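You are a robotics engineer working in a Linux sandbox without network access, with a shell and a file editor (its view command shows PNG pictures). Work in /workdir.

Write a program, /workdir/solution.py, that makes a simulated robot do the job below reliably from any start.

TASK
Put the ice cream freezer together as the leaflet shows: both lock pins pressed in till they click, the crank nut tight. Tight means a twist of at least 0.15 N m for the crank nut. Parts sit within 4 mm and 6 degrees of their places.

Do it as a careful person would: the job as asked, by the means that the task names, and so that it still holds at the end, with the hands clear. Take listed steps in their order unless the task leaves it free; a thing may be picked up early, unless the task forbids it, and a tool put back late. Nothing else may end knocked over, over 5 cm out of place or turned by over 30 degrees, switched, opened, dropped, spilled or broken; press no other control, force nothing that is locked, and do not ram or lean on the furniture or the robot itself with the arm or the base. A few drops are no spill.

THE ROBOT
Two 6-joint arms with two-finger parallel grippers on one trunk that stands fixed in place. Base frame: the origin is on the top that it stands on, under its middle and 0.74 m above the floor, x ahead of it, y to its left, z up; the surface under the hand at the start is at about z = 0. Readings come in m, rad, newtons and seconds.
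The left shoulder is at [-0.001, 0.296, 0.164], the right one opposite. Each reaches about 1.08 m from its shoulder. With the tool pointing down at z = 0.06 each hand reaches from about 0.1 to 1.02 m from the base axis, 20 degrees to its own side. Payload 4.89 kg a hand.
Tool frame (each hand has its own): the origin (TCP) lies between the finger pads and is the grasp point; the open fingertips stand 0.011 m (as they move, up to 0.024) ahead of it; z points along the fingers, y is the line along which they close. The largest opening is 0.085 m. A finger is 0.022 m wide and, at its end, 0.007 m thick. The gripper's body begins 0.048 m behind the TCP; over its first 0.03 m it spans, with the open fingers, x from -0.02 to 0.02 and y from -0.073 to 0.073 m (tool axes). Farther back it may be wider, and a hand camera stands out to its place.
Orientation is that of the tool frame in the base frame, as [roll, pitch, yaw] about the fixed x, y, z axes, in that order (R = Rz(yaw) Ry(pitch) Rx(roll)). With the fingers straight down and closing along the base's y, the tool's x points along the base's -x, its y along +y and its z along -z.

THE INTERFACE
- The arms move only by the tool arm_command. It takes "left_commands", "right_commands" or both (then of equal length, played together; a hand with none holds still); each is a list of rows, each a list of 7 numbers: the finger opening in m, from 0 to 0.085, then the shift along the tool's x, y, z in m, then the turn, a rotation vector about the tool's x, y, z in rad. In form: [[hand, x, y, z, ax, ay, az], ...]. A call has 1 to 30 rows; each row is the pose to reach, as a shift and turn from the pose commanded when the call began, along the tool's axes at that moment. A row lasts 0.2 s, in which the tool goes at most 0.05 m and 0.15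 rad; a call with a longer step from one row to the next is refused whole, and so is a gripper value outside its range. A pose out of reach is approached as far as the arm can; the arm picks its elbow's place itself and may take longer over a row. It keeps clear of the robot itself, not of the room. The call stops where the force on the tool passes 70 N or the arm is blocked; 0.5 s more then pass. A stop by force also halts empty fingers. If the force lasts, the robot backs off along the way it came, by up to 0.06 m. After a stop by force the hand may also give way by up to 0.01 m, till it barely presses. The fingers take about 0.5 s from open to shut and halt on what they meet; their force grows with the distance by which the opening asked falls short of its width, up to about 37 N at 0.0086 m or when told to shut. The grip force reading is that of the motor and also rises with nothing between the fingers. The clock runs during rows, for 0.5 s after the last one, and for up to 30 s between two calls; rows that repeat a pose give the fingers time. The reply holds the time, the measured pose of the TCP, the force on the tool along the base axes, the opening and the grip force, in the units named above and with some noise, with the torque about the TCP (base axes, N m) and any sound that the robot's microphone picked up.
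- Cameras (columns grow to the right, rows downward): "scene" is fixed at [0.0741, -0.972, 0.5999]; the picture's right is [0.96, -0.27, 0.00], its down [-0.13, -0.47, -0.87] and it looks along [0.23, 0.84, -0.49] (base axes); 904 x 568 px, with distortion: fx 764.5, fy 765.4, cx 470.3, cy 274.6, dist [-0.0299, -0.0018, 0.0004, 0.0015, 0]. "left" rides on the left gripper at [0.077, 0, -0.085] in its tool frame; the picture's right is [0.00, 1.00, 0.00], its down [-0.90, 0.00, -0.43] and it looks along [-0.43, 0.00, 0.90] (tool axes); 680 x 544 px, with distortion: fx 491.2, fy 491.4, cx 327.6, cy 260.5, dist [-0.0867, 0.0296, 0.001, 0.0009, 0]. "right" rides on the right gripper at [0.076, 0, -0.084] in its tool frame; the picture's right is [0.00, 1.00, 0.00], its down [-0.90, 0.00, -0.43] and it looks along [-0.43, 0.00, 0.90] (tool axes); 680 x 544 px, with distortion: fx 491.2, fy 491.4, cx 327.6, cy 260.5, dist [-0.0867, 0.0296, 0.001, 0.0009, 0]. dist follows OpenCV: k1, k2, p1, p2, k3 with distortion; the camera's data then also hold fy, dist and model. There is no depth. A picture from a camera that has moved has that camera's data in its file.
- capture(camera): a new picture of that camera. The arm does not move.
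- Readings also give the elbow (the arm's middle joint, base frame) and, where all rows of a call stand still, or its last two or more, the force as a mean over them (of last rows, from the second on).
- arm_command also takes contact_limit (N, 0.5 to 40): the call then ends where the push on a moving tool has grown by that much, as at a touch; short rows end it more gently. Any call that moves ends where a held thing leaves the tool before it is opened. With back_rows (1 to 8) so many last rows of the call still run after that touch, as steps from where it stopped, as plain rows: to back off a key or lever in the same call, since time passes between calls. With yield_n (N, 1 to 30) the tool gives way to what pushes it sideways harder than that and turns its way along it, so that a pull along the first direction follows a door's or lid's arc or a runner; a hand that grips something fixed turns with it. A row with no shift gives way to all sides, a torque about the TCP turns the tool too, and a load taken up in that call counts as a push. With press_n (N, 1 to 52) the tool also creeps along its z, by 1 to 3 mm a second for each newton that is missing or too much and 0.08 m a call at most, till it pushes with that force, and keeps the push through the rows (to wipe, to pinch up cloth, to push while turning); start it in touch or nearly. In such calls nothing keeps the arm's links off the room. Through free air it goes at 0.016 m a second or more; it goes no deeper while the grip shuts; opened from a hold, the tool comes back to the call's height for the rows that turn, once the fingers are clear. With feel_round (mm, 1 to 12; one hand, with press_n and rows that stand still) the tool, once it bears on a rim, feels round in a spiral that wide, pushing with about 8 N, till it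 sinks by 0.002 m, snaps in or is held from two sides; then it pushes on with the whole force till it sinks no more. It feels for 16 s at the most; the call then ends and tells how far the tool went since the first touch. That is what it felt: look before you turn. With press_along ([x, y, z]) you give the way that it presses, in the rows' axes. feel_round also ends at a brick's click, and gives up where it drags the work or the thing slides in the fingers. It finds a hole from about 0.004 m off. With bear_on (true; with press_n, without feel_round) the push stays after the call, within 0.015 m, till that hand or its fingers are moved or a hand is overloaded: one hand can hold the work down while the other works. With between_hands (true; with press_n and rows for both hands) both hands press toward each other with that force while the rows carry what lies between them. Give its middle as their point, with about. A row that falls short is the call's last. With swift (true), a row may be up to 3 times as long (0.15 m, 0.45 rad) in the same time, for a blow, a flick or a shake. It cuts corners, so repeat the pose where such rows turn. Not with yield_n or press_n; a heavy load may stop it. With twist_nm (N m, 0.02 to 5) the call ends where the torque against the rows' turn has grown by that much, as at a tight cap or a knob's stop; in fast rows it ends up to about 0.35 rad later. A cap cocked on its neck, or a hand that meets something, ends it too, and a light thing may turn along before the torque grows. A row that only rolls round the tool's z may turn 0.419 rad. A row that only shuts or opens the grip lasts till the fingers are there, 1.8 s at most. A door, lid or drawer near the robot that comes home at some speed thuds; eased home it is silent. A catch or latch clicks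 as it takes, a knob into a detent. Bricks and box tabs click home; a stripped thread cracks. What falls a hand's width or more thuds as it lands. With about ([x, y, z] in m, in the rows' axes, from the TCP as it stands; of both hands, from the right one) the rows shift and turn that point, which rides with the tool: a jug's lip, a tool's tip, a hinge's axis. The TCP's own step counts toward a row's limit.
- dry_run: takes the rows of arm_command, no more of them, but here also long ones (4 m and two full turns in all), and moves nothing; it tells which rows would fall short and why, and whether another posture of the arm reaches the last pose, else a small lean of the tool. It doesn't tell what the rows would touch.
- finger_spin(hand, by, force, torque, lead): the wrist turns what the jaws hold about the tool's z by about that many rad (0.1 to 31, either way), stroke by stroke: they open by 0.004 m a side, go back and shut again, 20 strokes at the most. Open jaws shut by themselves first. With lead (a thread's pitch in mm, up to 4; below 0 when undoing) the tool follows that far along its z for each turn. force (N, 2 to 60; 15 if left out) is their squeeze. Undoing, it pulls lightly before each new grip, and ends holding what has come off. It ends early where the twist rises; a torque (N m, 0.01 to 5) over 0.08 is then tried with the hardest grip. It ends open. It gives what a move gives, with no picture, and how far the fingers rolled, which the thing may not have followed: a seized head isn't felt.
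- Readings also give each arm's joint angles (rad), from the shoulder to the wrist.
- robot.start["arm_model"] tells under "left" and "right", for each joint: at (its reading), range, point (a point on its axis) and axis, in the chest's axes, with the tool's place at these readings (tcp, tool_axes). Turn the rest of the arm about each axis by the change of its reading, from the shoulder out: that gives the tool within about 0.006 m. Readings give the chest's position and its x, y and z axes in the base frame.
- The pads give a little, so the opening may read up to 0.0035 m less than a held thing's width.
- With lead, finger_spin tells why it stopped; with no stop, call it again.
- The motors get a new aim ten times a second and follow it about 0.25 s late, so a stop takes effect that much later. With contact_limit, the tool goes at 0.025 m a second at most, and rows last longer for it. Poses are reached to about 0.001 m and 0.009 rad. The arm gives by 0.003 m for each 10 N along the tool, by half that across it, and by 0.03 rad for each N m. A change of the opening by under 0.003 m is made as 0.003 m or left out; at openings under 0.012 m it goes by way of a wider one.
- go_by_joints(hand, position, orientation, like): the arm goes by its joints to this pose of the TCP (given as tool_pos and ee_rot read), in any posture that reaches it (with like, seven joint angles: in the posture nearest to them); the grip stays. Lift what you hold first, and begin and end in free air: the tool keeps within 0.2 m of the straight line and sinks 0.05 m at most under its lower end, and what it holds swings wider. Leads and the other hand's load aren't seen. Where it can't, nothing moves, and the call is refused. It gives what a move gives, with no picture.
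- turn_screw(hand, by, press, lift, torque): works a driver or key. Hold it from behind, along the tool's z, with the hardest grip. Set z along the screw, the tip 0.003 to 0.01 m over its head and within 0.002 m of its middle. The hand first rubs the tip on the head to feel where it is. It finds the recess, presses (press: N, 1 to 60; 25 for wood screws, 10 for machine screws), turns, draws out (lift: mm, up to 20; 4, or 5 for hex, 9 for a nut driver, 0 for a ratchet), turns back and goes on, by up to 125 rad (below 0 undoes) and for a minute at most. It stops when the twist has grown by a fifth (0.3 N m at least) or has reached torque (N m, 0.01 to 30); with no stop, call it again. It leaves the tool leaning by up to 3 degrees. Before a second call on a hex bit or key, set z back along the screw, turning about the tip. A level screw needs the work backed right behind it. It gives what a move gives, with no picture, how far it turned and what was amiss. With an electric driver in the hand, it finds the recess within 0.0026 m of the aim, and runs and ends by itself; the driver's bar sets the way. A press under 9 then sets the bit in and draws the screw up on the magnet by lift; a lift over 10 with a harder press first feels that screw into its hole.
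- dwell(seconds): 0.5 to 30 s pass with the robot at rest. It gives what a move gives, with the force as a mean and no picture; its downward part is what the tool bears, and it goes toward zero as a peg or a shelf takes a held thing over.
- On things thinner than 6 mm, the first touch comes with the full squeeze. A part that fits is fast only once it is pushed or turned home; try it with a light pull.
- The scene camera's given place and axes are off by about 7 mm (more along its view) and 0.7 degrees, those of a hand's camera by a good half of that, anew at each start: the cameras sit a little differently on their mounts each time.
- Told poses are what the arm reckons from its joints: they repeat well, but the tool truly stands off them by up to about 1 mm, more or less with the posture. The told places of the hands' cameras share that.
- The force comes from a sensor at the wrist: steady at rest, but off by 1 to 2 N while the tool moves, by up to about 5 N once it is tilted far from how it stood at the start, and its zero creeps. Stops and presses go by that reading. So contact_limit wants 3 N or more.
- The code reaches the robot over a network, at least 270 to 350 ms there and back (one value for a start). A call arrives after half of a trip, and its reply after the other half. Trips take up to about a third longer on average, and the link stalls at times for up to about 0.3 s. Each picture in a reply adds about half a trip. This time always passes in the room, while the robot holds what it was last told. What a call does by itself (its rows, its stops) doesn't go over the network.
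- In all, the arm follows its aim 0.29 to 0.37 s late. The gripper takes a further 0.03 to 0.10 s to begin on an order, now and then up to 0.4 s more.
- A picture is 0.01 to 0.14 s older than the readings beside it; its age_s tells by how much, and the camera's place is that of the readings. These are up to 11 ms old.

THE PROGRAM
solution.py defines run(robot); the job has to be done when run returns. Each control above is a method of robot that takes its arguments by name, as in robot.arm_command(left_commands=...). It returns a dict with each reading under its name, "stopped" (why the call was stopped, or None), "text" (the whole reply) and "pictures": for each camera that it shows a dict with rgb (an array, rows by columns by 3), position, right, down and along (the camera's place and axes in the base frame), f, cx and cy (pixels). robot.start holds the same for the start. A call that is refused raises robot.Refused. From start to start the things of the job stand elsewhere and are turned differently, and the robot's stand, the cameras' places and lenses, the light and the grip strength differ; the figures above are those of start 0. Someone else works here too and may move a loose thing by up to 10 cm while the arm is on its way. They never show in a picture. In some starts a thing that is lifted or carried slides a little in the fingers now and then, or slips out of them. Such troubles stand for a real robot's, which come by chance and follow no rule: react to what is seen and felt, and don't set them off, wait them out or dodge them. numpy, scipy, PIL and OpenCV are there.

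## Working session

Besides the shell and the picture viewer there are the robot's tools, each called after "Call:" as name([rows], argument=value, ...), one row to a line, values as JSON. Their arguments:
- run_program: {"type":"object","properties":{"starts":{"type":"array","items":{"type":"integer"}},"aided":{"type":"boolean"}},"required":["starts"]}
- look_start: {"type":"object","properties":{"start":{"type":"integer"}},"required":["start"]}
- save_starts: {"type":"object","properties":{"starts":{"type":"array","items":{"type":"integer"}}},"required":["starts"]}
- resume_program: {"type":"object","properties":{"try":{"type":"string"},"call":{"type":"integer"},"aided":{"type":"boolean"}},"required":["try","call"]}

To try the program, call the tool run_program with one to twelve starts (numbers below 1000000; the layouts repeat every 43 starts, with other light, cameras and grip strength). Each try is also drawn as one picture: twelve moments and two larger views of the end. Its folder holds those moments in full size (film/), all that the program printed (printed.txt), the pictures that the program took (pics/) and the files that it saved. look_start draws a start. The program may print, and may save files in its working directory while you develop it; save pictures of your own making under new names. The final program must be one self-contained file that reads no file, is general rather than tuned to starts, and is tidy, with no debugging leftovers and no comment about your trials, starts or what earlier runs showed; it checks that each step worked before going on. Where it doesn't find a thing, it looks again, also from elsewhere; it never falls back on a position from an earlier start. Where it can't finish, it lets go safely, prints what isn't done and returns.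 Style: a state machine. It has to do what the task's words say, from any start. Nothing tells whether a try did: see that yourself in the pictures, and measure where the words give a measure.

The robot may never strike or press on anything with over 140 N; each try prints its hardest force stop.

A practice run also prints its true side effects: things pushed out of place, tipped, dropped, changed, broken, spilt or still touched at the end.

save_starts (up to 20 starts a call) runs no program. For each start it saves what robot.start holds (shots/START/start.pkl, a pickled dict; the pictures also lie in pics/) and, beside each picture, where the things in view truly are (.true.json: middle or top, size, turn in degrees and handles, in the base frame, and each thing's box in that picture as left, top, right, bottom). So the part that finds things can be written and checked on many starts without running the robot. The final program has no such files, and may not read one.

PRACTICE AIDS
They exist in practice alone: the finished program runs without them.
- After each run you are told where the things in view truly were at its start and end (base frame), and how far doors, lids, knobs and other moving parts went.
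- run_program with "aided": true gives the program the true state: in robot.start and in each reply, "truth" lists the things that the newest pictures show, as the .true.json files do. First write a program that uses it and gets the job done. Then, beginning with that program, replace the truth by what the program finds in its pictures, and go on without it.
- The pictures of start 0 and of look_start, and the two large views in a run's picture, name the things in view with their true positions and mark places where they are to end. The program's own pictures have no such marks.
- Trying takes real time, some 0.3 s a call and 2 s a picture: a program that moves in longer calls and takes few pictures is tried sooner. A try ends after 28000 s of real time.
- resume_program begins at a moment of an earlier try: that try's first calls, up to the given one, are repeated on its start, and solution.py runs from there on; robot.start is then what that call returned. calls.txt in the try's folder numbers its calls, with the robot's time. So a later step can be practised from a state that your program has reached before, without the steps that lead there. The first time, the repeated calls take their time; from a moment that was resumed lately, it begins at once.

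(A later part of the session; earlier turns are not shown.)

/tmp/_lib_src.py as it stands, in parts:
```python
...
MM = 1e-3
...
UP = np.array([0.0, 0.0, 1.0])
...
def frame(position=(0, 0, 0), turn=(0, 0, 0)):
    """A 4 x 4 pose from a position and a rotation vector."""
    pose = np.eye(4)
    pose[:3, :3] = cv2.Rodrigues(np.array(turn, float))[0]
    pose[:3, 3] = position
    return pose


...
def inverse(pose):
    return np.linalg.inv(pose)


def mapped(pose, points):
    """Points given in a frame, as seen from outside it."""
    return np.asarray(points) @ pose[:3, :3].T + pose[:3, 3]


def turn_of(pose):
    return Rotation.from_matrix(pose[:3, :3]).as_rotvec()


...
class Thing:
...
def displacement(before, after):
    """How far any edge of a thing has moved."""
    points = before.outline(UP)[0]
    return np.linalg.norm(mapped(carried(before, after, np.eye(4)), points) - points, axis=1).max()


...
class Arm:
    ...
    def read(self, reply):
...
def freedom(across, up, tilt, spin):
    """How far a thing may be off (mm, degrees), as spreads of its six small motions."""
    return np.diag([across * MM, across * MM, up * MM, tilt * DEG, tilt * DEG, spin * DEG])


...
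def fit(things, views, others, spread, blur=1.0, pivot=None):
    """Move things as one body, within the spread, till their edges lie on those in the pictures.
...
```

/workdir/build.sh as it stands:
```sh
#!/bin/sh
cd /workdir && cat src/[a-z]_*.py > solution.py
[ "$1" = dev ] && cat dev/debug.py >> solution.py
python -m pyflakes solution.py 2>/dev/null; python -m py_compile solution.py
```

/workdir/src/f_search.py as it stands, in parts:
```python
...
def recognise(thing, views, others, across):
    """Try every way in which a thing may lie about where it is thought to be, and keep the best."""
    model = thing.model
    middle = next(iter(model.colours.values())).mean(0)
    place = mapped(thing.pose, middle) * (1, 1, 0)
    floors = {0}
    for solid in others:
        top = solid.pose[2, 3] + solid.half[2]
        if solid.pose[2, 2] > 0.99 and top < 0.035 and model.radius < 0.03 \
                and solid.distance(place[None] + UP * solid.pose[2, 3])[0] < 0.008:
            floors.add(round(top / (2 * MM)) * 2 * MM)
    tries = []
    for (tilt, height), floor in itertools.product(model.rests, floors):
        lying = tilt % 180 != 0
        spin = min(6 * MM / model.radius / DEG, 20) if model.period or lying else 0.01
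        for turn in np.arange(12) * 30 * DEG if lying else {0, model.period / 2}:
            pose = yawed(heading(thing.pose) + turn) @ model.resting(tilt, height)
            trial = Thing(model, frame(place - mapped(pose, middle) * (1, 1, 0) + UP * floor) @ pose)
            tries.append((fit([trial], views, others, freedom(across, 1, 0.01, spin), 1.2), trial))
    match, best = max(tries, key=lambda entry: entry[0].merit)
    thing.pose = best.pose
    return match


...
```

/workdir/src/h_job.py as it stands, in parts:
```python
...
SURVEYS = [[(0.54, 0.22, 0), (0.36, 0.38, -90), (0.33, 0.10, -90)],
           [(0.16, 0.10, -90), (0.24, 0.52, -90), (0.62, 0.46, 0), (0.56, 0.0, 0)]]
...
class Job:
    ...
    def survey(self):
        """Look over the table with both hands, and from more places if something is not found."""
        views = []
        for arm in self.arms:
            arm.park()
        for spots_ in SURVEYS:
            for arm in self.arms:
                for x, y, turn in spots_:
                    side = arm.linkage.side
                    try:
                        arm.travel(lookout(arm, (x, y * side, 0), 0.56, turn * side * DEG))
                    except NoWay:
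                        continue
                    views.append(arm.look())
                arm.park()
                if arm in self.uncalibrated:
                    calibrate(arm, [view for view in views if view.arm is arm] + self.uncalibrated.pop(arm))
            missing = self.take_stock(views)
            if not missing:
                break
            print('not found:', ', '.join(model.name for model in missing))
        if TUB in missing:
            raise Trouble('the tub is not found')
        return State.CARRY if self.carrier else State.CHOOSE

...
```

Call:
run_program(starts=[3], aided=true)

```text
start 3: the program crashed; ended at 626 s after 374 calls; force stops 0; side effects: none; picture: runs/027_start3/film.png
truly, at the start (base frame, m): freezer tub middle [0.216, -0.026, 0.094], turned -88.0 degrees; cream can middle [0.436, 0.019, 0.064], turned 29.0 degrees; dasher middle [0.428, 0.288, 0.104], turned 166.0 degrees; can lid middle [0.273, 0.285, 0.015], turned 102.0 degrees; freezer bridge middle [0.551, -0.339, 0.009], turned -148.0 degrees; bearing bush middle [0.49, -0.334, 0.012], turned 40.0 degrees; freezer crank middle [0.179, -0.244, 0.026], turned -1.0 degrees; lock pin middle [0.362, -0.492, 0.011], turned -40.0 degrees; lock pin middle [0.377, -0.092, 0.011], turned 147.0 degrees; crank nut middle [0.234, -0.421, 0.012], turned -42.0 degrees; leaflet middle [0.668, 0.033, 0.133], turned -89.0 degrees; pin holder middle [0.375, -0.28, 0.015], turned -90.0 degrees
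truly, at the end (base frame, m): freezer tub middle [0.216, -0.026, 0.094], turned -88.0 degrees; cream can middle [0.217, -0.027, 0.08], turned 62.0 degrees; dasher middle [0.218, -0.027, 0.124], turned 113.0 degrees; can lid middle [0.217, -0.027, 0.15], turned -25.0 degrees; freezer bridge middle [0.217, -0.026, 0.185], turned -88.0 degrees; bearing bush middle [0.49, -0.334, 0.012], turned 40.0 degrees; freezer crank middle [0.179, -0.244, 0.026], turned -1.0 degrees; lock pin middle [0.362, -0.492, 0.011], turned -40.0 degrees; lock pin middle [0.213, 0.074, 0.2], turned -108.0 degrees; crank nut middle [0.234, -0.421, 0.012], turned -42.0 degrees; pin holder middle [0.375, -0.28, 0.015], turned -90.0 degrees
0.551 -0.338  0.074]
   #314 sight_freezer tub:(0.8,-0.3,0.3) t0.0/0 y0.5 0.75/182
   #317 sight_held idge:(0.0,-0.3,-1.1) t0.3/1 y-0.3 0.81/76 0.81/76 0.81/76 d[0.  0.1 0.1] r[-0.1  0.  -0.1]
   #317 sight_freezer tub:(0.7,-0.2,-0.3) t0.0/0 y0.4 0.72/305
   #327 r {'contact_limit': 6} z199.9 F[-0.5, 0.5, -4.1] Tz0.06 w0.05  row 7 (right hand): touch; the comma
   #331 check_seat idge:(-0.3,0.2,-0.5) t0.3/0 y0.3 z175.5 0.74/96
bridge: in place
[insert #309-331 t566 cpu1] 
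[choose #331-331 t566 cpu1] lock pin r 60>-30 c1.7 at [ 0.38  -0.093  0.01 ]
   #336 confirm  pin:(0.9,-0.7,0.3) t90.0/90 0.64/120
   #340 confirm  pin:(0.0,0.0,-0.8) t90.0/90 0.66/104
[pick #331-353 t598 cpu1] 
   #354 sight_held  pin:(0.1,0.5,-0.9) t89.9/90 0.61/110 0.61/110 0.61/110 d[ 0.1 -0.1 -0.1] r[ 0.2 -0.4 -0. ]
[carry #353-354 t598 cpu0] lock pin r 60>-30 c1.7 at [ 0.379 -0.093  0.085]
   #359 sight_freezer tub:(0.9,-0.1,-0.5) t0.0/0 y0.3 idge:(-0.0,0.3,-0.7) t0.3/0 y0.1 0.72/242 0.72/95
   #362 sight_held  pin:(-0.2,0.5,0.6) t0.5/1 0.66/110 0.66/110 0.66/110 d[ 0.2 -0.  -0.2] r[ 0.3  0.1 -0.1]
   #362 sight_freezer tub:(1.0,0.0,-0.3) t0.0/0 y0.3 idge:(0.0,0.3,-0.5) t0.3/0 y0.1 0.75/316 0.78/142
   #370 r {'contact_limit': 6} z225.2 F[0.3, 0.1, -1.6] Tz-0.06 w0.0221  row 5 (right hand): touch; the comma
   #374 check_seat  pin:(-0.4,0.2,-0.0) t0.2/1 z202.5 0.67/96
[insert #354-374 t625 cpu1] 
[press #374-374 t625 cpu0] 
Traceback (most recent call last):
  File "solution.py", line 1958, in run
    Job(_Rob(robot)).run()
    ~~~~~~~~~~~~~~~~~~~~^^
  File "solution.py", line 1424, in run
    state = getattr(self, state.name.lower())()
  File "solution.py", line 1935, in f
    try: return old(self)
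                ~~~^^^^^^
  File "solution.py", line 1755, in press
    arm, tool = self.over(thing.position + UP * face, opening, [thing, self.part(DASHER)])
                ~~~~~~~~~^^^^^^^^^^^^^^^^^^^^^^^^^^^^^^^^^^^^^^^^^^^^^^^^^^^^^^^^^^^^^^^^^
  File "solution.py", line 1741, in over
    costs += (arm is not self.plan.arm) + [0.1 * np.abs(turn_of(inverse(arm.tool) @ tool)[2]) for tool in tools]
             ~~~~~~~~~~~~~~~~~~~~~~~~~~~^~~~~~~~~~~~~~~~~~~~~~~~~~~~~~~~~~~~~~~~~~~~~~~~~~~~~~~~~~~~~~~~~~~~~~~~
TypeError: unsupported operand type(s) for +: 'bool' and 'list'
```

```bash
cd /workdir && head -c 7000 runs/027_start3/printed.txt; tail -5 runs/027_start3/calls.txt
```

```text
[survey #0-26 t42 cpu12] 
[choose #26-26 t42 cpu0] cream can l 0>0 c0.7 at [ 0.437  0.019 -0.001]
   #29 confirm  can:(0.5,-0.1,0.2) t0.0/0 0.86/96
   #33 confirm  can:(-47.5,43.9,0.2) t0.0/0 0.09/95
[pick #26-33 t64 cpu0] 
PICK: the cream can has moved
[recover #33-33 t64 cpu0] 
[survey #33-57 t108 cpu12] 
[choose #57-57 t108 cpu0] cream can r 0>0 c0.7 at [ 0.508 -0.047 -0.001]
   #60 confirm  can:(0.3,0.4,0.1) t0.0/0 0.92/96
   #64 confirm  can:(0.1,0.5,0.2) t0.0/0 0.86/93
[pick #57-77 t149 cpu0] 
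   #78 sight_held  can:(-0.2,0.3,0.0) t0.1/0 0.81/56 0.81/57 0.81/57 d[-0.2  0.7  0.3] r[-0.  -0.2  0. ]
[carry #77-78 t149 cpu0] cream can r 0>0 c0.7 at [ 0.508 -0.046  0.074]
   #81 sight_freezer tub:(0.7,-0.4,-0.3) t0.0/0 y0.3 0.87/119
   #84 sight_held  can:(-0.1,-0.1,0.4) t0.4/0 0.84/57 0.84/57 0.84/57 d[0.1 0.3 0. ] r[-0.1  0.1  0. ]
   #84 sight_freezer tub:(0.6,-0.3,-0.4) t0.0/0 y0.3 0.83/194
   #94 r {'contact_limit': 6} z141.8 F[0.6, 0.2, -2.4] Tz-0.01 w0.0044  row 6 (right hand): touch; the comma
   #98 check_seat  can:(0.5,0.5,0.5) t0.2/0 z16.5 0.96/89
cream can: in place
[insert #78-98 t180 cpu1] 
[choose #98-98 t180 cpu0] dasher l 0>0 c0.1 at [0.429 0.288 0.001]
   #103 confirm sher:(-0.2,-0.6,-0.1) t0.0/0 y89.6 0.68/134
[pick #98-103 t189 cpu0] 
[choose #103-103 t189 cpu0] dasher l 0>0 c0.1 at [ 0.428  0.287 -0.   ]
   #104 confirm sher:(-0.2,-0.7,-0.2) t0.0/0 y89.7 0.69/134
   #108 confirm sher:(0.1,0.3,0.5) t0.0/0 y0.3 0.67/174
[pick #103-108 t195 cpu0] 
PICK: the dasher has moved
[recover #108-108 t195 cpu0] 
[survey #108-132 t237 cpu12] 
[choose #132-132 t237 cpu0] dasher l 0>0 c0.1 at [0.428 0.288 0.001]
   #135 confirm sher:(-0.6,-0.4,-0.0) t0.0/0 y89.8 0.68/138
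[pick #132-135 t252 cpu0] 
[choose #135-135 t252 cpu0] dasher l 0>0 c0.1 at [ 0.427  0.288 -0.   ]
   #136 confirm sher:(-0.6,-0.4,0.0) t0.0/0 y89.8 0.67/137
   #140 confirm sher:(-0.3,0.2,0.6) t0.0/0 y0.2 0.68/176
[pick #135-140 t258 cpu0] 
PICK: the dasher has moved
[recover #140-142 t261 cpu0] 
[survey #142-166 t302 cpu12] 
[choose #166-166 t302 cpu0] dasher l 0>0 c0.1 at [0.428 0.288 0.001]
   #169 confirm sher:(-0.6,-0.6,-0.1) t0.0/0 y89.6 0.69/136
[pick #166-169 t317 cpu0] 
[choose #169-169 t317 cpu0] dasher l 0>0 c0.1 at [ 0.427  0.287 -0.   ]
   #170 confirm sher:(-0.7,-0.7,-0.3) t0.0/0 y89.8 0.68/136
   #174 confirm sher:(0.1,0.0,0.1) t0.0/0 y0.4 0.66/174
[pick #169-174 t322 cpu0] 
PICK: the dasher has moved
[recover #174-174 t322 cpu0] 
[survey #174-198 t364 cpu12] 
[choose #198-198 t364 cpu0] dasher l 0>0 c0.1 at [0.428 0.288 0.001]
   #201 confirm sher:(-0.8,-0.2,-0.2) t0.0/0 y89.7 0.67/137
[pick #198-201 t378 cpu0] 
[choose #201-201 t378 cpu0] dasher l 0>0 c0.1 at [ 0.427  0.288 -0.   ]
   #202 confirm sher:(-0.5,-0.2,-0.1) t0.0/0 y-0.7 0.71/126
[pick #201-202 t378 cpu0] 
[choose #202-202 t378 cpu0] dasher l 0>0 c0.1 at [ 0.428  0.288 -0.   ]
   #203 confirm sher:(-0.6,-0.3,-0.1) t0.0/0 y-0.8 0.69/130
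   #207 confirm sher:(-0.2,0.4,0.4) t0.0/0 y0.5 0.66/177
[pick #202-220 t404 cpu0] 
   #221 sight_held sher:(0.4,0.5,0.6) t0.4/0 y-0.3 0.71/148 0.71/148 0.71/148 d[-0.3 -0.3 -0.1] r[ 0.1 -0.   0.9]
[carry #220-221 t404 cpu0] dasher l 0>0 c0.1 at [0.427 0.288 0.076]
   #224 sight_freezer tub:(1.4,-0.8,-0.4) t0.0/0 y0.4  can:(1.3,-0.1,0.5) t0.2/0 0.78/209 0.84/101
   #227 sight_held sher:(1.0,0.2,-0.0) t0.1/0 y-0.6 0.74/148 0.74/148 0.74/148 d[-0.3  0.3  0.1] r[-0.1 -0.  -0. ]
   #227 sight_freezer tub:(1.2,-0.6,-0.4) t0.0/0 y0.5  can:(1.1,0.0,0.5) t0.2/0 0.78/445 0.84/188
   #237 l {'contact_limit': 6} z185.4 F[0.6, 0.9, 0.9] Tz0.0 w0.012  row 7 (left hand): touch; the comman
   #241 check_seat sher:(0.6,-0.6,0.5) t0.1/0 y-0.6 z20.5 0.69/150
dasher: in place
[insert #221-241 t435 cpu1] 
[choose #241-241 t435 cpu1] lid l 30>30 c1.7 at [0.274 0.285 0.001]
   #246 confirm lid:(-0.3,0.5,-0.0) t0.0/0 0.85/101
   #250 confirm lid:(0.2,0.5,0.2) t0.0/0 0.81/109
[pick #241-263 t467 cpu0] 
   #264 sight_held lid:(0.4,-0.1,-0.2) t0.1/0 0.68/83 0.68/83 0.68/83 d[-0.1  0.   0.3] r[-0.2 -0.  -0. ]
[carry #263-264 t467 cpu0] lid l 30>30 c1.7 at [0.273 0.285 0.075]
   #269 sight_freezer tub:(1.1,-0.7,0.2) t0.0/0 y0.5 sher:(0.5,-0.5,1.1) t0.2/0 y-0.4  can:(1.1,-0.2,1.1) t0.2/0 0.75/329 0.65/178 0.97/96
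   #272 sight_held lid:(0.9,-0.1,0.8) t0.2/0 0.73/83 0.74/83 0.74/83 d[ 0.   0.1 -0.1] r[ 0.  -0.1 -0. ]
   #272 sight_freezer tub:(1.1,-0.6,0.5) t0.0/0 y0.3 sher:(0.5,-0.6,1.4) t0.2/0 y-0.3  can:(1.1,-0.1,1.3) t0.2/0 0.76/444 0.65/217 0.96/96
   #281 l {'contact_limit': 6} z175.8 F[-0.4, 0.9, 0.7] Tz-0.02 w0.0313  row 7 (left hand): touch; the comman
   #285 check_seat lid:(0.6,-0.1,0.4) t0.1/0 z135.4 0.86/82
lid: in place
[insert #264-285 t498 cpu1] 
[choose #285-285 t498 cpu0] bridge r 0>0 c0.9 at [ 0.552 -0.339 -0.002]
   #292 confirm idge:(0.5,0.1,-0.2) t0.0/0 y0.2 0.83/109
   #296 confirm idge:(0.0,-0.2,-0.5) t0.0/0 y0.3 0.83/119
[pick #285-308 t535 cpu1] 
   #309 sight_held idge:(-0.3,0.5,0.0) t0.4/0 y0.3 0.80/77 0.80/77 0.80/77 d[ 0.  -0.  -0.2] r[ 0.1 -0.4 -0. ]
[carry #308-309 t535 cpu0] bridge r 0>1 c0.9 at [ 0.551 -0.338  0.074]
   #314 sight_freezer tub:(0.8,-0.3,0.3) t0.0/0 y0.5 0.75/182
   #317 sight_held idge:(0.0,-0.3,-1.1) t0.3/1 y-0.3 0.81/76 0.81/76 0.81/76 d[0.  0.1 0.1] r[-0.1  0.  -0.1]
   #317 sight_freezer tub:(0.7,-0.2,-0.3) t0.0/0 y0.4 0.72/305
   #327 r {'contact_limit': 6} z199.9 F[-0.5, 0.5, -4.1] Tz0.06 w0.05  row 7 (right hand): touch; the comma
   #331 check_seat idge:(-0.3,0.2,-0.5) t0.3/0 y0.3 z175.5 0.74/96
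bridge: in place
[insert #309-331 t566 cpu1] 
[choose #331-331 t566 cpu1] lock pin r 60>-30 c1.7 at [ 0.38  -0.093  0.01 ]
   #336 confirm  pin:(0.9,-0.7,0.3) t90.0/90 0.64/120
   #340 confirm  pin:(0.0,0.0,-0.8) t90.0/90 0.66/104
[pick #331-353 t598 cpu1] 
   #354 sight_held  pin:(0.1,0.5,-0.9) t89.9/90 0.61/110 0.61/110 0.61/110 d[ 0.1 -0.1 -0.1] r[ 0.2 -0.4 -0. ]
[carry #353-354 t598 cpu0] lock pin r 60>-30 c1.7 at [ 0.379 -0.093  0.085]
   #359 sight_freezer tub:(0.9,-0.1,-0.5) t0.0/0 y0.3 idge:(-0.0,0.3,-0.7) t0.3/0 y0.1 0.72/242 0.72/95
   #362 sight_held  pin:(-0.2,0.5,0.6) t0.5/1 0.66/110 0.66/110 0.66/110 d[ 0.2 -0.  -0.2] r[ 0.3  0.1 -0.1]
   #362 sight_freezer tub:(1.0,0.0,-0.3) t0.0/0 y0.3 idge:(0.0,0.3,-0.5) t0.3/0 y0.1 0.75/316 0.78/142
   #370 r {'contact_limit': 6} z225.2 F[0.3, 0.1, -1.6] Tz-0.06 w0.0221  row 5 (right hand): touch; the comma
   #374 check_seat  pin:(-0.4,0.2,-0.0) t0.2/1 z202.5 0.67/96
[insert #354-374 t625 cpu1] 
[press #374-374 t625 cpu0] 
Traceback (most recent call last):
  File "solution.py", line 1958, in run
    Job(_Rob(robot)).run()
    ~~~~~~~~~~~~~~~~~~~~^^
  File "solution.py", line 1424, in run
    state = getattr(self, state.name.lower())()
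  File "solution.py", line 1935, in f
    try: return old(self)
371 622.9 s arm_command
372 623.2 s dry_run
373 625.1 s arm_command
374 625.4 s capture
```

View /workdir/runs/027_start3/film.png

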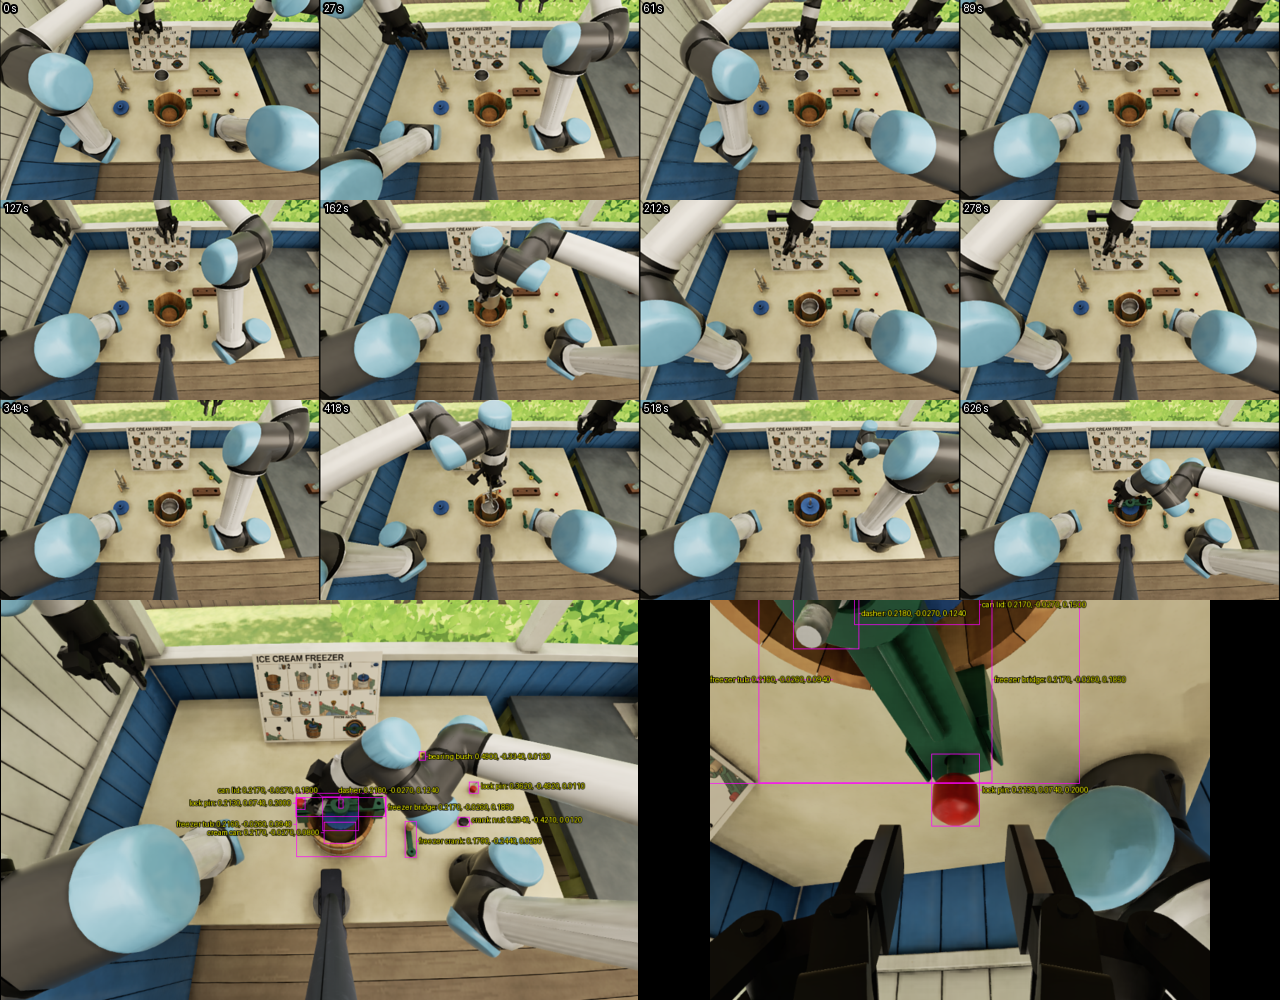

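```bash
cd /workdir && python - <<'E'
s=open('src/h_job.py').read()
s=s.replace("""            costs += (arm is not self.plan.arm) + [0.1 * np.abs(turn_of(inverse(arm.tool) @ tool)[2]) for tool in tools]
""","""            costs += 0.1 * np.abs([turn_of(inverse(arm.tool) @ tool)[2] for tool in tools])
            costs += arm is not self.plan.arm
""")
s=s.replace("for spots_ in SURVEYS:","for places in SURVEYS:").replace("in spots_:","in places:")
open('src/h_job.py','w').write(s)
s=open('src/f_search.py').read()
s=s.replace('''    """Try every way in which a thing may lie about where it is thought to be, and keep the best."""''',
'''    """Try every way in which a thing may lie about where it is thought to be, and keep the best.

    The way that it is thought to lie gives way only to a clearly better one.
    """''')
s=s.replace('''            trial = Thing(model, frame(place - mapped(pose, middle) * (1, 1, 0) + UP * floor) @ pose)
            tries.append((fit([trial], views, others, freedom(across, 1, 0.01, spin), 1.2), trial))
    match, best = max(tries, key=lambda entry: entry[0].merit)
''','''            trial = Thing(model, frame(place - mapped(pose, middle) * (1, 1, 0) + UP * floor) @ pose)
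            favour = 1.2 if displacement(thing, trial) < 3 * MM else 1
            match = fit([trial], views, others, freedom(across, 1, 0.01, spin), 1.2)
            tries.append((match.merit * favour, match, trial))
    _, match, best = max(tries, key=lambda entry: entry[0])
''')
open('src/f_search.py','w').write(s)
E
./build.sh dev
```

```text
(no output)
```

Call:
run_program(starts=[3,68], aided=true)

```text
start 3: the program ran to its end; ended at 1227 s after 733 calls; force stops 0; side effects: none; picture: runs/028_start3/film.png
truly, at the start (base frame, m): freezer tub middle [0.216, -0.026, 0.094], turned -88.0 degrees; cream can middle [0.436, 0.019, 0.064], turned 29.0 degrees; dasher middle [0.428, 0.288, 0.104], turned 166.0 degrees; can lid middle [0.273, 0.285, 0.015], turned 102.0 degrees; freezer bridge middle [0.551, -0.339, 0.009], turned -148.0 degrees; bearing bush middle [0.49, -0.334, 0.012], turned 40.0 degrees; freezer crank middle [0.179, -0.244, 0.026], turned -1.0 degrees; lock pin middle [0.362, -0.492, 0.011], turned -40.0 degrees; lock pin middle [0.377, -0.092, 0.011], turned 147.0 degrees; crank nut middle [0.234, -0.421, 0.012], turned -42.0 degrees; leaflet middle [0.668, 0.033, 0.133], turned -89.0 degrees; pin holder middle [0.375, -0.28, 0.015], turned -90.0 degrees
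truly, at the end (base frame, m): freezer tub middle [0.216, -0.026, 0.094], turned -88.0 degrees; cream can middle [0.216, -0.026, 0.08], turned 2.0 degrees; can lid middle [0.216, -0.026, 0.15], turned 55.0 degrees; freezer bridge middle [0.216, -0.025, 0.185], turned -88.0 degrees; bearing bush middle [0.217, -0.025, 0.192], turned 92.0 degrees; freezer crank middle [0.188, -0.051, 0.229], turned -137.0 degrees; lock pin middle [0.221, -0.126, 0.186], turned 1.0 degrees; lock pin middle [0.212, 0.074, 0.186], turned -108.0 degrees; crank nut middle [0.234, -0.421, 0.012], turned -42.0 degrees
.0,-0.2,-0.0) t0.1/0 y-0.4 0.63/596 0.78/61
   #435 r {'contact_limit': 6} z227.6 F[-0.1, 0.1, 1.5] Tz0.06 w0.0252  row 7 (right hand): touch; the comma
   #439 check_seat rank:(1.2,0.8,1.7) t0.1/4 y-0.5 z204.7 0.76/105
crank: in place
[insert #417-439 t662 cpu2] 
[choose #439-439 t662 cpu0] crank nut l 0>0 c1.3 at [ 0.234 -0.421 -0.001]
   #448 confirm  nut:(0.4,-0.6,-0.4) t0.0/0 0.85/99
   #452 confirm  nut:(0.5,-0.8,-0.4) t0.0/0 0.89/95
[pick #439-456 t694 cpu5] 
PICK: the left arm would fall short
[recover #456-456 t694 cpu0] 
[survey #456-484 t746 cpu5] 
[choose #484-484 t746 cpu0] crank nut l 0>0 c1.4 at [ 0.234 -0.421 -0.001]
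   #491 confirm  nut:(0.5,-1.3,-1.2) t0.0/0 0.80/99
   #495 confirm  nut:(0.0,-0.6,-0.6) t0.0/0 0.87/95
[pick #484-498 t770 cpu1] 
PICK: the left arm would fall short
[recover #498-498 t770 cpu0] 
[survey #498-526 t822 cpu6] 
[choose #526-526 t822 cpu0] crank nut l 0>0 c1.4 at [ 0.234 -0.421 -0.001]
[pick #526-531 t841 cpu5] 
PICK: the left arm would fall short
[recover #531-531 t841 cpu0] 
[survey #531-557 t888 cpu4] 
[choose #557-557 t888 cpu0] crank nut l 0>0 c1.4 at [ 0.234 -0.42  -0.   ]
[pick #557-562 t903 cpu2] 
PICK: the left arm would fall short
[recover #562-562 t903 cpu0] 
[survey #562-588 t950 cpu5] 
[choose #588-588 t950 cpu0] crank nut l 0>0 c1.4 at [ 0.234 -0.42  -0.001]
   #595 confirm  nut:(-0.0,-0.5,-1.2) t0.0/0 0.81/99
   #599 confirm  nut:(-0.1,-0.5,-0.6) t0.0/0 0.88/95
[pick #588-604 t981 cpu2] 
PICK: the left arm would fall short
[recover #604-604 t981 cpu0] 
[survey #604-632 t1034 cpu6] 
[choose #632-632 t1034 cpu0] crank nut l 0>0 c1.4 at [ 0.234 -0.421 -0.001]
   #637 confirm  nut:(0.3,-1.0,0.1) t0.0/0 0.94/103
   #641 confirm  nut:(1.0,-0.1,-0.1) t0.0/0 0.90/95
[pick #632-646 t1059 cpu0] 
PICK: the left arm would fall short
[recover #646-646 t1059 cpu0] 
[survey #646-674 t1111 cpu5] 
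[choose #674-674 t1111 cpu0] crank nut l 0>0 c1.5 at [ 0.234 -0.421 -0.002]
   #679 confirm  nut:(-0.1,-0.9,-1.2) t0.0/0 0.81/98
   #683 confirm  nut:(-0.2,0.2,-0.7) t0.0/0 0.81/95
[pick #674-688 t1136 cpu0] 
PICK: the left arm would fall short
[recover #688-688 t1136 cpu0] 
[survey #688-716 t1190 cpu6] 
[choose #716-716 t1190 cpu0] crank nut l 0>0 c1.5 at [ 0.234 -0.421 -0.001]
   #721 confirm  nut:(0.3,-1.0,0.2) t0.0/0 0.94/104
   #725 confirm  nut:(0.4,0.3,-0.7) t0.0/0 0.87/95
[pick #716-729 t1214 cpu0] 
PICK: the left arm would fall short
Not done: crank nut
[give_up #729-729 t1214 cpu0] 
[finish #729-733 t1226 cpu2]

start 68: the program ran to its end; ended at 2059 s after 999 calls; force stops 0; side effects: none; picture: runs/028_start68/film.png
truly, at the start (base frame, m): freezer tub middle [0.367, 0.086, 0.094], turned -88.0 degrees; cream can middle [0.534, 0.508, 0.064], turned 146.0 degrees; dasher middle [0.387, 0.39, 0.104], turned -98.0 degrees; can lid middle [0.234, 0.296, 0.015], turned 80.0 degrees; freezer bridge middle [0.499, -0.205, 0.009], turned -73.0 degrees; bearing bush middle [0.294, -0.303, 0.012], turned -10.0 degrees; freezer crank middle [0.28, -0.116, 0.026], turned 165.0 degrees; lock pin middle [0.513, -0.016, 0.011], turned -106.0 degrees; lock pin middle [0.304, -0.441, 0.011], turned 145.0 degrees; crank nut middle [0.152, -0.054, 0.012], turned -142.0 degrees; leaflet middle [0.681, 0.095, 0.133], turned -90.0 degrees; pin holder middle [0.375, -0.18, 0.015], turned -90.0 degrees
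truly, at the end (base frame, m): freezer tub middle [0.367, 0.085, 0.094], turned -88.0 degrees; cream can middle [0.366, 0.094, 0.085], turned 97.0 degrees; dasher middle [0.366, 0.103, 0.129], turned -150.0 degrees; can lid middle [0.366, 0.105, 0.155], turned 51.0 degrees; freezer bridge middle [0.366, 0.113, 0.182], turned 92.0 degrees; bearing bush middle [0.294, -0.303, 0.012], turned -10.0 degrees; freezer crank middle [0.28, -0.116, 0.026], turned 165.0 degrees; lock pin middle [0.362, 0.199, 0.011], turned 53.0 degrees; lock pin middle [0.427, 0.062, 0.036], turned 108.0 degrees; crank nut middle [0.152, -0.054, 0.012], turned -142.0 degrees; leaflet middle [0.681, 0.095, 0.133], turned -90.0 degrees
 #816 sight_held  pin:(1.8,0.8,-4.0) t31.1/30 0.59/110 0.59/110 0.59/110 d[ 0.1  0.  -0.2] r[-0.  -0.1  0. ]
[carry #815-816 t1650 cpu0] lock pin l 60>-31 c3.5 at [0.365 0.403 0.44 ]
   #819 sight_freezer tub:(0.1,0.3,-1.0) t0.0/0 y-0.1 idge:(1.0,-27.9,1.9) t0.0/3 y0.9 0.38/189
[insert #816-819 t1667 cpu0] 
INSERT: the freezer is not where it was
[recover #819-819 t1667 cpu0] 
not found: lock pin
not found: lock pin
[survey #819-871 t1775 cpu20] 
   #872 sight_held  pin:(2.0,0.7,-3.6) t31.2/30 0.59/110 0.59/110 0.59/110 d[ 0. -0.  0.] r[-0.1  0.1  0. ]
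[carry #871-872 t1775 cpu0] lock pin l 60>-31 c3.5 at [0.364 0.403 0.442]
   #875 sight_freezer tub:(0.3,0.3,-0.8) t0.0/0 y-0.1 idge:(1.2,-27.9,2.1) t0.0/3 y0.9 0.37/179
[insert #872-875 t1792 cpu0] 
INSERT: the freezer is not where it was
[recover #875-875 t1792 cpu0] 
not found: lock pin
not found: lock pin
[survey #875-927 t1900 cpu19] 
   #928 sight_held  pin:(1.6,1.1,-3.8) t31.1/30 0.58/110 0.58/110 0.58/110 d[-0.1  0.  -0. ] r[ 0.  -0.1 -0. ]
[carry #927-928 t1900 cpu0] lock pin l 60>-31 c3.5 at [0.365 0.403 0.439]
   #931 sight_freezer tub:(0.1,0.5,-1.0) t0.1/0 y-0.1 idge:(1.1,-27.7,1.9) t0.0/3 y0.9 0.37/178
[insert #928-931 t1917 cpu0] 
INSERT: the freezer is not where it was
[recover #931-931 t1917 cpu0] 
not found: lock pin
not found: lock pin
[survey #931-983 t2025 cpu20] 
   #984 sight_held  pin:(2.2,1.2,-3.8) t30.9/30 0.58/110 0.58/110 0.58/110 d[-0. -0. -0.] r[-0.1  0.   0. ]
[carry #983-984 t2025 cpu0] lock pin l 60>-31 c3.5 at [0.365 0.403 0.441]
   #987 sight_freezer tub:(0.1,0.4,-1.0) t0.1/0 y-0.2 idge:(1.1,-27.8,1.9) t0.0/3 y0.9 0.37/191
[insert #984-987 t2042 cpu0] 
INSERT: the freezer is not where it was
Not done: lock pin, lock pin, bush, crank, crank nut
   #988 sight_held  pin:(2.5,-0.3,-3.1) t43.1/39 0.55/110 0.59/111 0.59/111 d[-0.8  0.  -0.6] r[ 0.1  3.5 -0. ]
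[carry #987-988 t2042 cpu0] lock pin l* 60>-34 c3.5 at [ 0.427 -0.034  0.283]
   #991 sight_held  pin:(2.2,-3.1,-1.1) t1.5/4 0.60/112 0.61/112 0.53/104 d[-0.1 -0.  -0.2] r[ 0.   1.3 -0. ]
   #993 l {'contact_limit': 5} z236.9 F[1.1, 1.3, 0.7] Tz-0.12 w0.0219  row 10 (left hand): touch; the comma
   #995 l {'contact_limit': 5} z236.9 F[1.3, 1.1, 0.8] Tz-0.12 w0.0219  row 4 (left hand): touch; the comman
   #996 l {} z236.9 F[0.4, 1.3, 0.0] Tz-0.11 w0.036 thud 
   #999 confirm  pin:(1.9,-14.1,204.9) t0.1/90 0.00/0
[set_down #988-999 t2058 cpu0] 
[give_up #987-999 t2058 cpu0] 
GIVE_UP: the lock pin did not stay where it was put
```

```bash
cd /workdir && sed -n '/^.choose #2[0-9][0-9]-.*lock pin/,/crank: in place/p' runs/028_start3/printed.txt | cut -c1-170 | head -90; echo ======; head -c 6500 runs/028_start68/printed.txt | cut -c1-170
```

```text
[choose #249-249 t376 cpu1] lock pin r* 0>0 c3.5 at [ 0.36 -0.49  0.01]
   #252 confirm  pin:(0.6,0.4,-0.2) t90.0/90 0.61/105
   #256 confirm  pin:(0.2,-0.7,-1.0) t90.0/90 0.59/110
[pick #249-267 t406 cpu1] 
   #268 sight_held  pin:(-0.5,-0.1,-0.6) t90.6/90 0.64/104 0.65/104 0.65/104 d[ 0.7 -0.  -0.6] r[-0.  -0.6 -0. ]
[carry #267-268 t406 cpu0] lock pin r* 0>1 c3.5 at [ 0.36  -0.49   0.085]
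   #271 sight_held  pin:(-1.1,0.4,-0.5) t90.1/90 0.64/104 0.64/104 0.64/104 d[ 0.2  0.  -0.3] r[0.  0.2 0.1]
   #275 r {'contact_limit': 5} z25.6 F[0.1, -0.1, 0.3] Tz0.0 w0.0216  row 12 (right hand): touch; the comm
   #279 confirm  pin:(0.2,-0.4,-0.6) t90.0/90 0.58/108
[set_down #268-279 t420 cpu0] 
[choose #279-279 t420 cpu1] lock pin l -30>60 c3.0 at [ 0.433 -0.456  0.01 ]
   #286 confirm  pin:(0.4,-0.2,-0.4) t90.0/90 0.59/120
   #292 confirm  pin:(1.7,-1.1,0.1) t90.0/90 0.67/92
[pick #279-304 t465 cpu1] 
   #305 sight_held  pin:(2.4,-0.6,0.1) t89.0/90 0.66/74 0.67/74 0.67/74 d[ 0.2 -0.1 -0.3] r[0.1 1.  0. ]
[carry #304-305 t465 cpu0] lock pin l -30>59 c3.0 at [ 0.434 -0.457  0.086]
   #310 sight_freezer tub:(1.0,-0.4,0.2) t0.0/0 y0.2 idge:(0.9,-0.6,0.2) t0.2/0 y0.0 0.73/269 0.75/101
   #313 sight_held  pin:(-0.1,-0.5,-0.7) t4.8/1 0.62/74 0.64/76 0.64/76 d[-0.4  0.  -0.3] r[-0.  -4.6 -0. ]
   #313 sight_freezer tub:(0.8,-0.5,0.5) t0.0/0 y0.4 idge:(0.7,-0.6,0.5) t0.2/0 y0.1 0.70/514 0.70/194
   #325 check_seat  pin:(-0.7,0.9,-0.8) t0.3/1 z200.7 0.57/85
[insert #305-325 t492 cpu1] 
   #336 l {'contact_limit': 5} z246.4 F[0.8, 0.6, -0.3] Tz-0.01 w0.0  row 8 (left hand): touch; the comman
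   #337 l {'press_n': 28} z232.7 F[-1.3, 4.7, 27.9] Tz0.02 w0.0 snap 
lock pin: in place
[press #325-340 t515 cpu0] 
[choose #340-340 t515 cpu1] bush r 0>0 c1.9 at [ 0.49  -0.334 -0.001]
   #345 confirm bush:(0.4,-0.1,0.1) t0.0/0 0.83/88
   #349 confirm bush:(0.3,0.1,-0.9) t0.0/0 0.81/96
[pick #340-362 t552 cpu1] 
   #363 sight_held bush:(0.1,0.5,-0.8) t0.3/0 0.86/96 0.86/96 0.86/96 d[ 0.3 -0.1  0.1] r[ 0.1  0.3 -0. ]
[carry #362-363 t552 cpu0] bush r 0>0 c1.9 at [ 0.489 -0.334  0.075]
   #366 sight_freezer tub:(0.1,0.2,-1.0) t0.0/0 y0.3 sher:(-0.0,0.2,-0.4) t0.1/0 y-0.7 idge:(0.2,-0.7,-0.9) t0.2/0 y0.0 0.65/337 0.83/62 0.65/87
   #369 sight_held bush:(0.5,0.1,-0.3) t0.4/0 0.88/96 0.88/96 0.88/96 d[ 0.2 -0.  -0.2] r[ 0.1  0.3 -0. ]
   #369 sight_freezer tub:(0.5,0.1,-0.3) t0.0/0 y0.4 sher:(0.5,0.2,0.2) t0.2/0 y-0.6 idge:(0.5,-0.8,-0.2) t0.2/0 y0.1 0.66/614 0.80/113 0.67/168
   #379 r {'contact_limit': 6} z225.2 F[0.2, 1.2, -2.2] Tz-0.02 w0.0296  row 6 (right hand): touch; the comma
   #383 check_seat bush:(0.2,-0.7,-0.4) t0.1/1 z189.1 0.77/83
[insert #363-383 t579 cpu1] 
   #392 r {'contact_limit': 5} z236.1 F[-0.4, 0.7, -0.7] Tz-0.01 w0.0155  row 8 (right hand): touch; the comma
   #393 r {'press_n': 28} z227.1 F[-0.2, -0.7, 26.4] Tz0.01 w0.016  
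bush: in place
[press #383-396 t598 cpu0] 
[choose #396-396 t598 cpu2] crank r 60>60 c3.9 at [ 0.142 -0.243  0.   ]
   #399 confirm rank:(-0.3,-0.3,0.3) t0.0/0 y-0.4 0.77/93
   #405 confirm rank:(-0.1,-0.4,-0.4) t0.0/0 y-0.4 0.83/111
[pick #396-416 t629 cpu0] 
   #417 sight_held rank:(-0.1,-0.3,-0.1) t0.3/0 y-0.2 0.79/109 0.80/109 0.80/109 d[ 0.8 -0.   0.2] r[ 0.2 -0.2 -0.1]
[carry #416-417 t629 cpu2] crank r 60>60 c3.9 at [ 0.141 -0.244  0.075]
   #422 sight_freezer tub:(1.2,0.1,-0.7) t0.0/0 y0.6 sher:(1.1,0.1,-0.2) t0.2/0 y-0.4 0.64/473 0.88/45
   #425 sight_held rank:(-0.5,-0.1,0.2) t0.6/0 y-0.4 0.76/109 0.76/109 0.76/109 d[-0.  -0.  -0.1] r[-0.1 -0.4  0.1]
   #425 sight_freezer tub:(1.2,0.1,-0.6) t0.0/0 y0.6 sher:(1.0,-0.2,-0.0) t0.1/0 y-0.4 0.63/596 0.78/61
   #435 r {'contact_limit': 6} z227.6 F[-0.1, 0.1, 1.5] Tz0.06 w0.0252  row 7 (right hand): touch; the comma
   #439 check_seat rank:(1.2,0.8,1.7) t0.1/4 y-0.5 z204.7 0.76/105
crank: in place
======
[survey #0-26 t44 cpu12] 
[choose #26-26 t44 cpu0] cream can l 0>0 c0.6 at [ 0.534  0.509 -0.   ]
   #29 confirm  can:(-0.4,0.4,-0.3) t0.0/0 0.76/96
   #33 confirm  can:(-0.4,0.2,-0.7) t0.0/0 0.69/94
[pick #26-46 t85 cpu0] 
   #47 sight_held  can:(0.5,-0.0,-0.6) t0.6/1 0.74/56 0.75/56 0.75/56 d[ 0.2 -1.  -0.2] r[ 0.2 -0.  -0. ]
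[carry #46-47 t85 cpu0] cream can l 0>0 c0.6 at [0.534 0.506 0.074]
   #50 sight_freezer tub:(-0.4,-0.5,-0.6) t0.0/0 y-0.3 0.85/124
   #53 sight_held  can:(0.1,-0.0,-0.5) t0.2/0 0.82/56 0.81/57 0.80/57 d[ 0.4 -0.3 -0.1] r[ 0.1  0.1 -0. ]
   #53 sight_freezer tub:(-0.3,-0.3,-0.5) t0.0/0 y-0.3 0.77/252
   #61 l {'contact_limit': 6} z139.8 F[0.0, 0.1, -1.6] Tz0.02 w0.0041  row 7 (left hand): touch; the comman
   #65 check_seat  can:(0.6,0.9,-0.1) t0.1/0 z15.9 0.90/90
cream can: in place
[insert #47-65 t114 cpu1] 
[choose #65-65 t114 cpu0] dasher l 0>0 c0.1 at [0.387 0.39  0.001]
   #68 confirm sher:(-0.7,0.1,0.2) t0.0/0 y-0.2 0.68/132
   #72 confirm sher:(-0.3,-0.1,-0.4) t0.0/0 y-0.2 0.66/183
[pick #65-85 t144 cpu0] 
   #86 sight_held sher:(-0.3,0.5,-0.5) t0.3/0 y0.6 0.76/154 0.77/154 0.77/153 d[0.6 0.2 0. ] r[-0.1  0.3  0.2]
[carry #85-86 t144 cpu0] dasher l 0>-1 c0.1 at [0.386 0.39  0.075]
   #91 sight_freezer tub:(-0.3,-0.1,-0.4) t0.0/0 y-0.3  can:(0.6,0.8,0.1) t0.1/0 0.77/234 0.86/104
   #94 sight_held sher:(0.1,-0.1,0.4) t0.3/0 y0.4 0.73/154 0.74/154 0.74/154 d[-0.3 -0.3 -0.3] r[ 0.1 -0.1  0.2]
   #94 sight_freezer tub:(-0.3,-0.1,-0.8) t0.0/0 y-0.3  can:(0.6,0.7,-0.1) t0.1/0 0.78/483 0.84/194
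   #103 l {'contact_limit': 6} z184.6 F[0.1, -0.3, 0.4] Tz0.02 w0.0121  row 7 (left hand): touch; the comman
   #107 check_seat sher:(-0.0,0.5,-0.0) t0.4/0 y-0.2 z20.0 0.67/163
dasher: in place
[insert #86-107 t175 cpu1] 
[choose #107-107 t175 cpu1] lid l 30>30 c1.5 at [ 0.234  0.297 -0.001]
   #112 confirm lid:(-0.4,0.4,-1.0) t0.0/0 0.83/100
   #116 confirm lid:(-0.4,1.0,-0.0) t0.0/0 0.80/109
[pick #107-128 t205 cpu0] 
   #129 sight_held lid:(-0.1,-0.3,-0.7) t0.1/0 0.66/83 0.66/83 0.66/83 d[ 0.  -0.1  0.3] r[-0.1  0.1 -0. ]
[carry #128-129 t205 cpu0] lid l 30>30 c1.5 at [0.233 0.297 0.075]
   #134 sight_freezer tub:(-0.2,-0.4,-0.6) t0.0/0 y-0.4 sher:(-0.2,0.0,0.2) t0.1/0 y-0.3  can:(0.7,0.4,0.1) t0.1/0 0.70/349 0.64/175 0.90/89
   #137 sight_held lid:(-0.1,-0.0,0.1) t0.3/0 0.68/83 0.68/83 0.68/83 d[ 0.1  0.  -0.1] r[-0. -0. -0.]
   #137 sight_freezer tub:(-0.3,-0.3,-0.3) t0.0/0 y-0.3 sher:(-0.2,0.2,0.5) t0.0/0 y-0.2  can:(0.7,0.4,0.4) t0.1/0 0.72/464 0.63/221 0.91/89
   #147 l {'contact_limit': 6} z174.3 F[0.6, -0.8, -0.2] Tz0.0 w0.0313  row 8 (left hand): touch; the comman
   #151 check_seat lid:(-0.1,0.5,-0.4) t0.3/0 z134.6 0.81/82
lid: in place
[insert #129-151 t236 cpu1] 
[choose #151-151 t236 cpu0] bridge r 0>0 c1.0 at [ 0.5   -0.206 -0.002]
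   #158 confirm idge:(-0.0,-1.1,-0.3) t0.0/0 y0.3 0.86/144
   #162 confirm idge:(-0.5,-0.3,1.2) t0.0/0 y0.3 0.81/115
[pick #151-175 t272 cpu0] 
   #176 sight_held idge:(-0.4,-0.2,0.1) t0.4/0 y0.2 0.79/79 0.80/79 0.80/79 d[-0.4 -0.1  0.9] r[ 0.1 -0.4  0.1]
[carry #175-176 t272 cpu0] bridge r 0>1 c1.0 at [ 0.499 -0.205  0.075]
   #181 sight_freezer tub:(-0.5,-0.5,0.8) t0.0/0 y-0.2 0.80/163
   #184 sight_held idge:(-0.5,0.2,-0.0) t0.3/0 y0.1 0.82/79 0.82/79 0.82/79 d[-0.   0.   0.2] r[-0.2  0.2 -0.2]
   #184 sight_freezer tub:(-0.2,-0.6,0.6) t0.0/0 y0.0 0.76/287
   #194 r {'contact_limit': 6} z202.3 F[0.2, 0.2, -2.3] Tz-0.05 w0.05  row 6 (right hand): touch; the comma
   #198 check_seat idge:(-0.6,0.2,0.5) t0.0/0 y0.1 z176.5 0.82/99
bridge: in place
[insert #176-198 t306 cpu1] 
[choose #198-198 t306 cpu1] lock pin r 60>-30 c1.6 at [ 0.307 -0.445  0.01 ]
   #203 confirm  pin:(0.4,-1.2,0.3) t90.0/90 0.65/120
   #207 confirm  pin:(-0.2,-0.4,-0.8) t90.0/90 0.63/104
[pick #198-220 t341 cpu1] 
   #221 sight_held  pin:(-0.3,0.1,-0.8) t90.2/90 0.64/110 0.64/110 0.64/110 d[ 0.3 -0.1 -0.1] r[0.  0.2 0. ]
[carry #220-221 t341 cpu0] lock pin r 60>-30 c1.6 at [ 0.305 -0.443  0.085]
   #224 sight_freezer tub:(-0.3,-0.9,0.4) t0.0/0 y0.1 idge:(-0.4,0.0,0.2) t0.0/0 y0.2 0.74/320 0.84/138
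   #227 sight_held  pin:(-0.0,0.4,0.6) t0.5/0 0.58/110 0.58/110 0.60/104 d[ 0.  -0.  -0.1] r[ 0.2 -0.6 -0.1]
   #227 sight_freezer tub:(-0.4,-0.8,0.1) t0.0/0 y0.1 idge:(-0.4,0.1,0.0) t0.0/0 y0.2 0.75/508 0.84/188
   #235 r {'contact_limit': 6} z227.6 F[-0.5, 0.0, 1.3] Tz-0.08 w0.0219  row 13 (right hand): touch; the comm
   #236 r {} z226.6 F[-0.9, 1.1, -0.4] Tz-0.08 w0.0364 thud 
   #239 check_seat  pin:(-58.8,-3.4,165.8) t0.3/37 z204.3 0.20/93
[insert #221-239 t370 cpu1] 
INSERT: the lock pin is not in its place
[recover #239-239 t370 cpu0] 
not found: lock pin
not found: lock pin
[survey #239-291 t476 cpu21] 
[choose #291-291 t476 cpu1] lock pin l 60>-30 c3.5 at [ 0.515 -0.014  0.012]
   #294 confirm  pin:(1.1,-0.2,-0.8) t90.0/90 0.47/118
   #298 confirm  pin:(0.6,-0.6,-1.4) t90.0/90 0.57/104
[pick #291-311 t520 cpu1] 
   #312 sight_held  pin:(0.2,-0.1,-1.5) t89.9/90 0.53/110 0.54/110 0.53/110 d[-0.2  0.  -0.4] r[-0.1 -0.1  0. ]
[carry #311-312 t520 cpu0] lock pin l 60>-30 c3.5 at [ 0.514 -0.014  0.085]
   #315 sight_freezer tub:(-0.1,0.4,-0.5) t0.0/0 y-0.1 idge:(0.8,-27.7,2.4) t0.0/3 y0.9 0.39/176
[insert #312-315 t526 cpu0] 
INSERT: the freezer is not where it was
[recover #315-315 t526 cpu0] 
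not found: lock pin
not found: lock pin
[survey #315-367 t634 cpu21] 
   #368 sight_held  pin:(1.9,0.6,-3.1) t30.8/30 0.52/110 0.58/110 0.58/110 d[-1.1 -0.   2.3] r[ 0.5  0.8 -0.1]
[carry #367-368 t634 cpu0] lock pin l 60>-31 c3.5 at [0.365 0.403 0.44 ]
   #371 sight_freezer tub:(0.1,0.4,-1.0) t0.0/0 y-0.2 idge:(1.0,-27.7,1.9) t0.0/3 y0.8 0.31/261
[insert #368-371 t653 cpu0] 
INSERT: the freezer is not where it was
[recover #371-371 t653 cpu0] 
not found: lock pin
not found: lock pin
[survey #371-423 t761 cpu22] 
   #424 sight_held  pin:(1.8,0.9,-3.8) t31.2/30 0.59/110 0.59/110 0.59/110 d[-0.2 -0.   0.3] r[ 0.2  0.3 -0. ]
[carry #423-424 t761 cpu0] lock pin l 60>-31 c3.5 at [0.365 0.403 0.44 ]
   #427 sight_freezer tub:(0.1,0.4,-0.7) t0.0/0 y-0.2 idge:(1.0,-27.7,2.2) t0.0/3 y0.9 0.30/261
[insert #424-427 t780 cpu0] 
INSERT: the freezer is not where it was
[recover #427-427 t780 cpu0] 
not found: lock pin
not found: lock pin
[survey #427-479 t888 cpu22] 
   #480 sight_held  pin:(2.0,0.6,-4.1) t30.9/30 0.60/110 0.60/110 0.60/110 d[-0.1  0.   0.1] r[ 0.  -0.1 -0. ]
[carry #479-480 t888 cpu0] lock pin l 60>-31 c3.5 at [0.365 0.403 0.44 ]
   #483 sight_freezer tub:(0.
```

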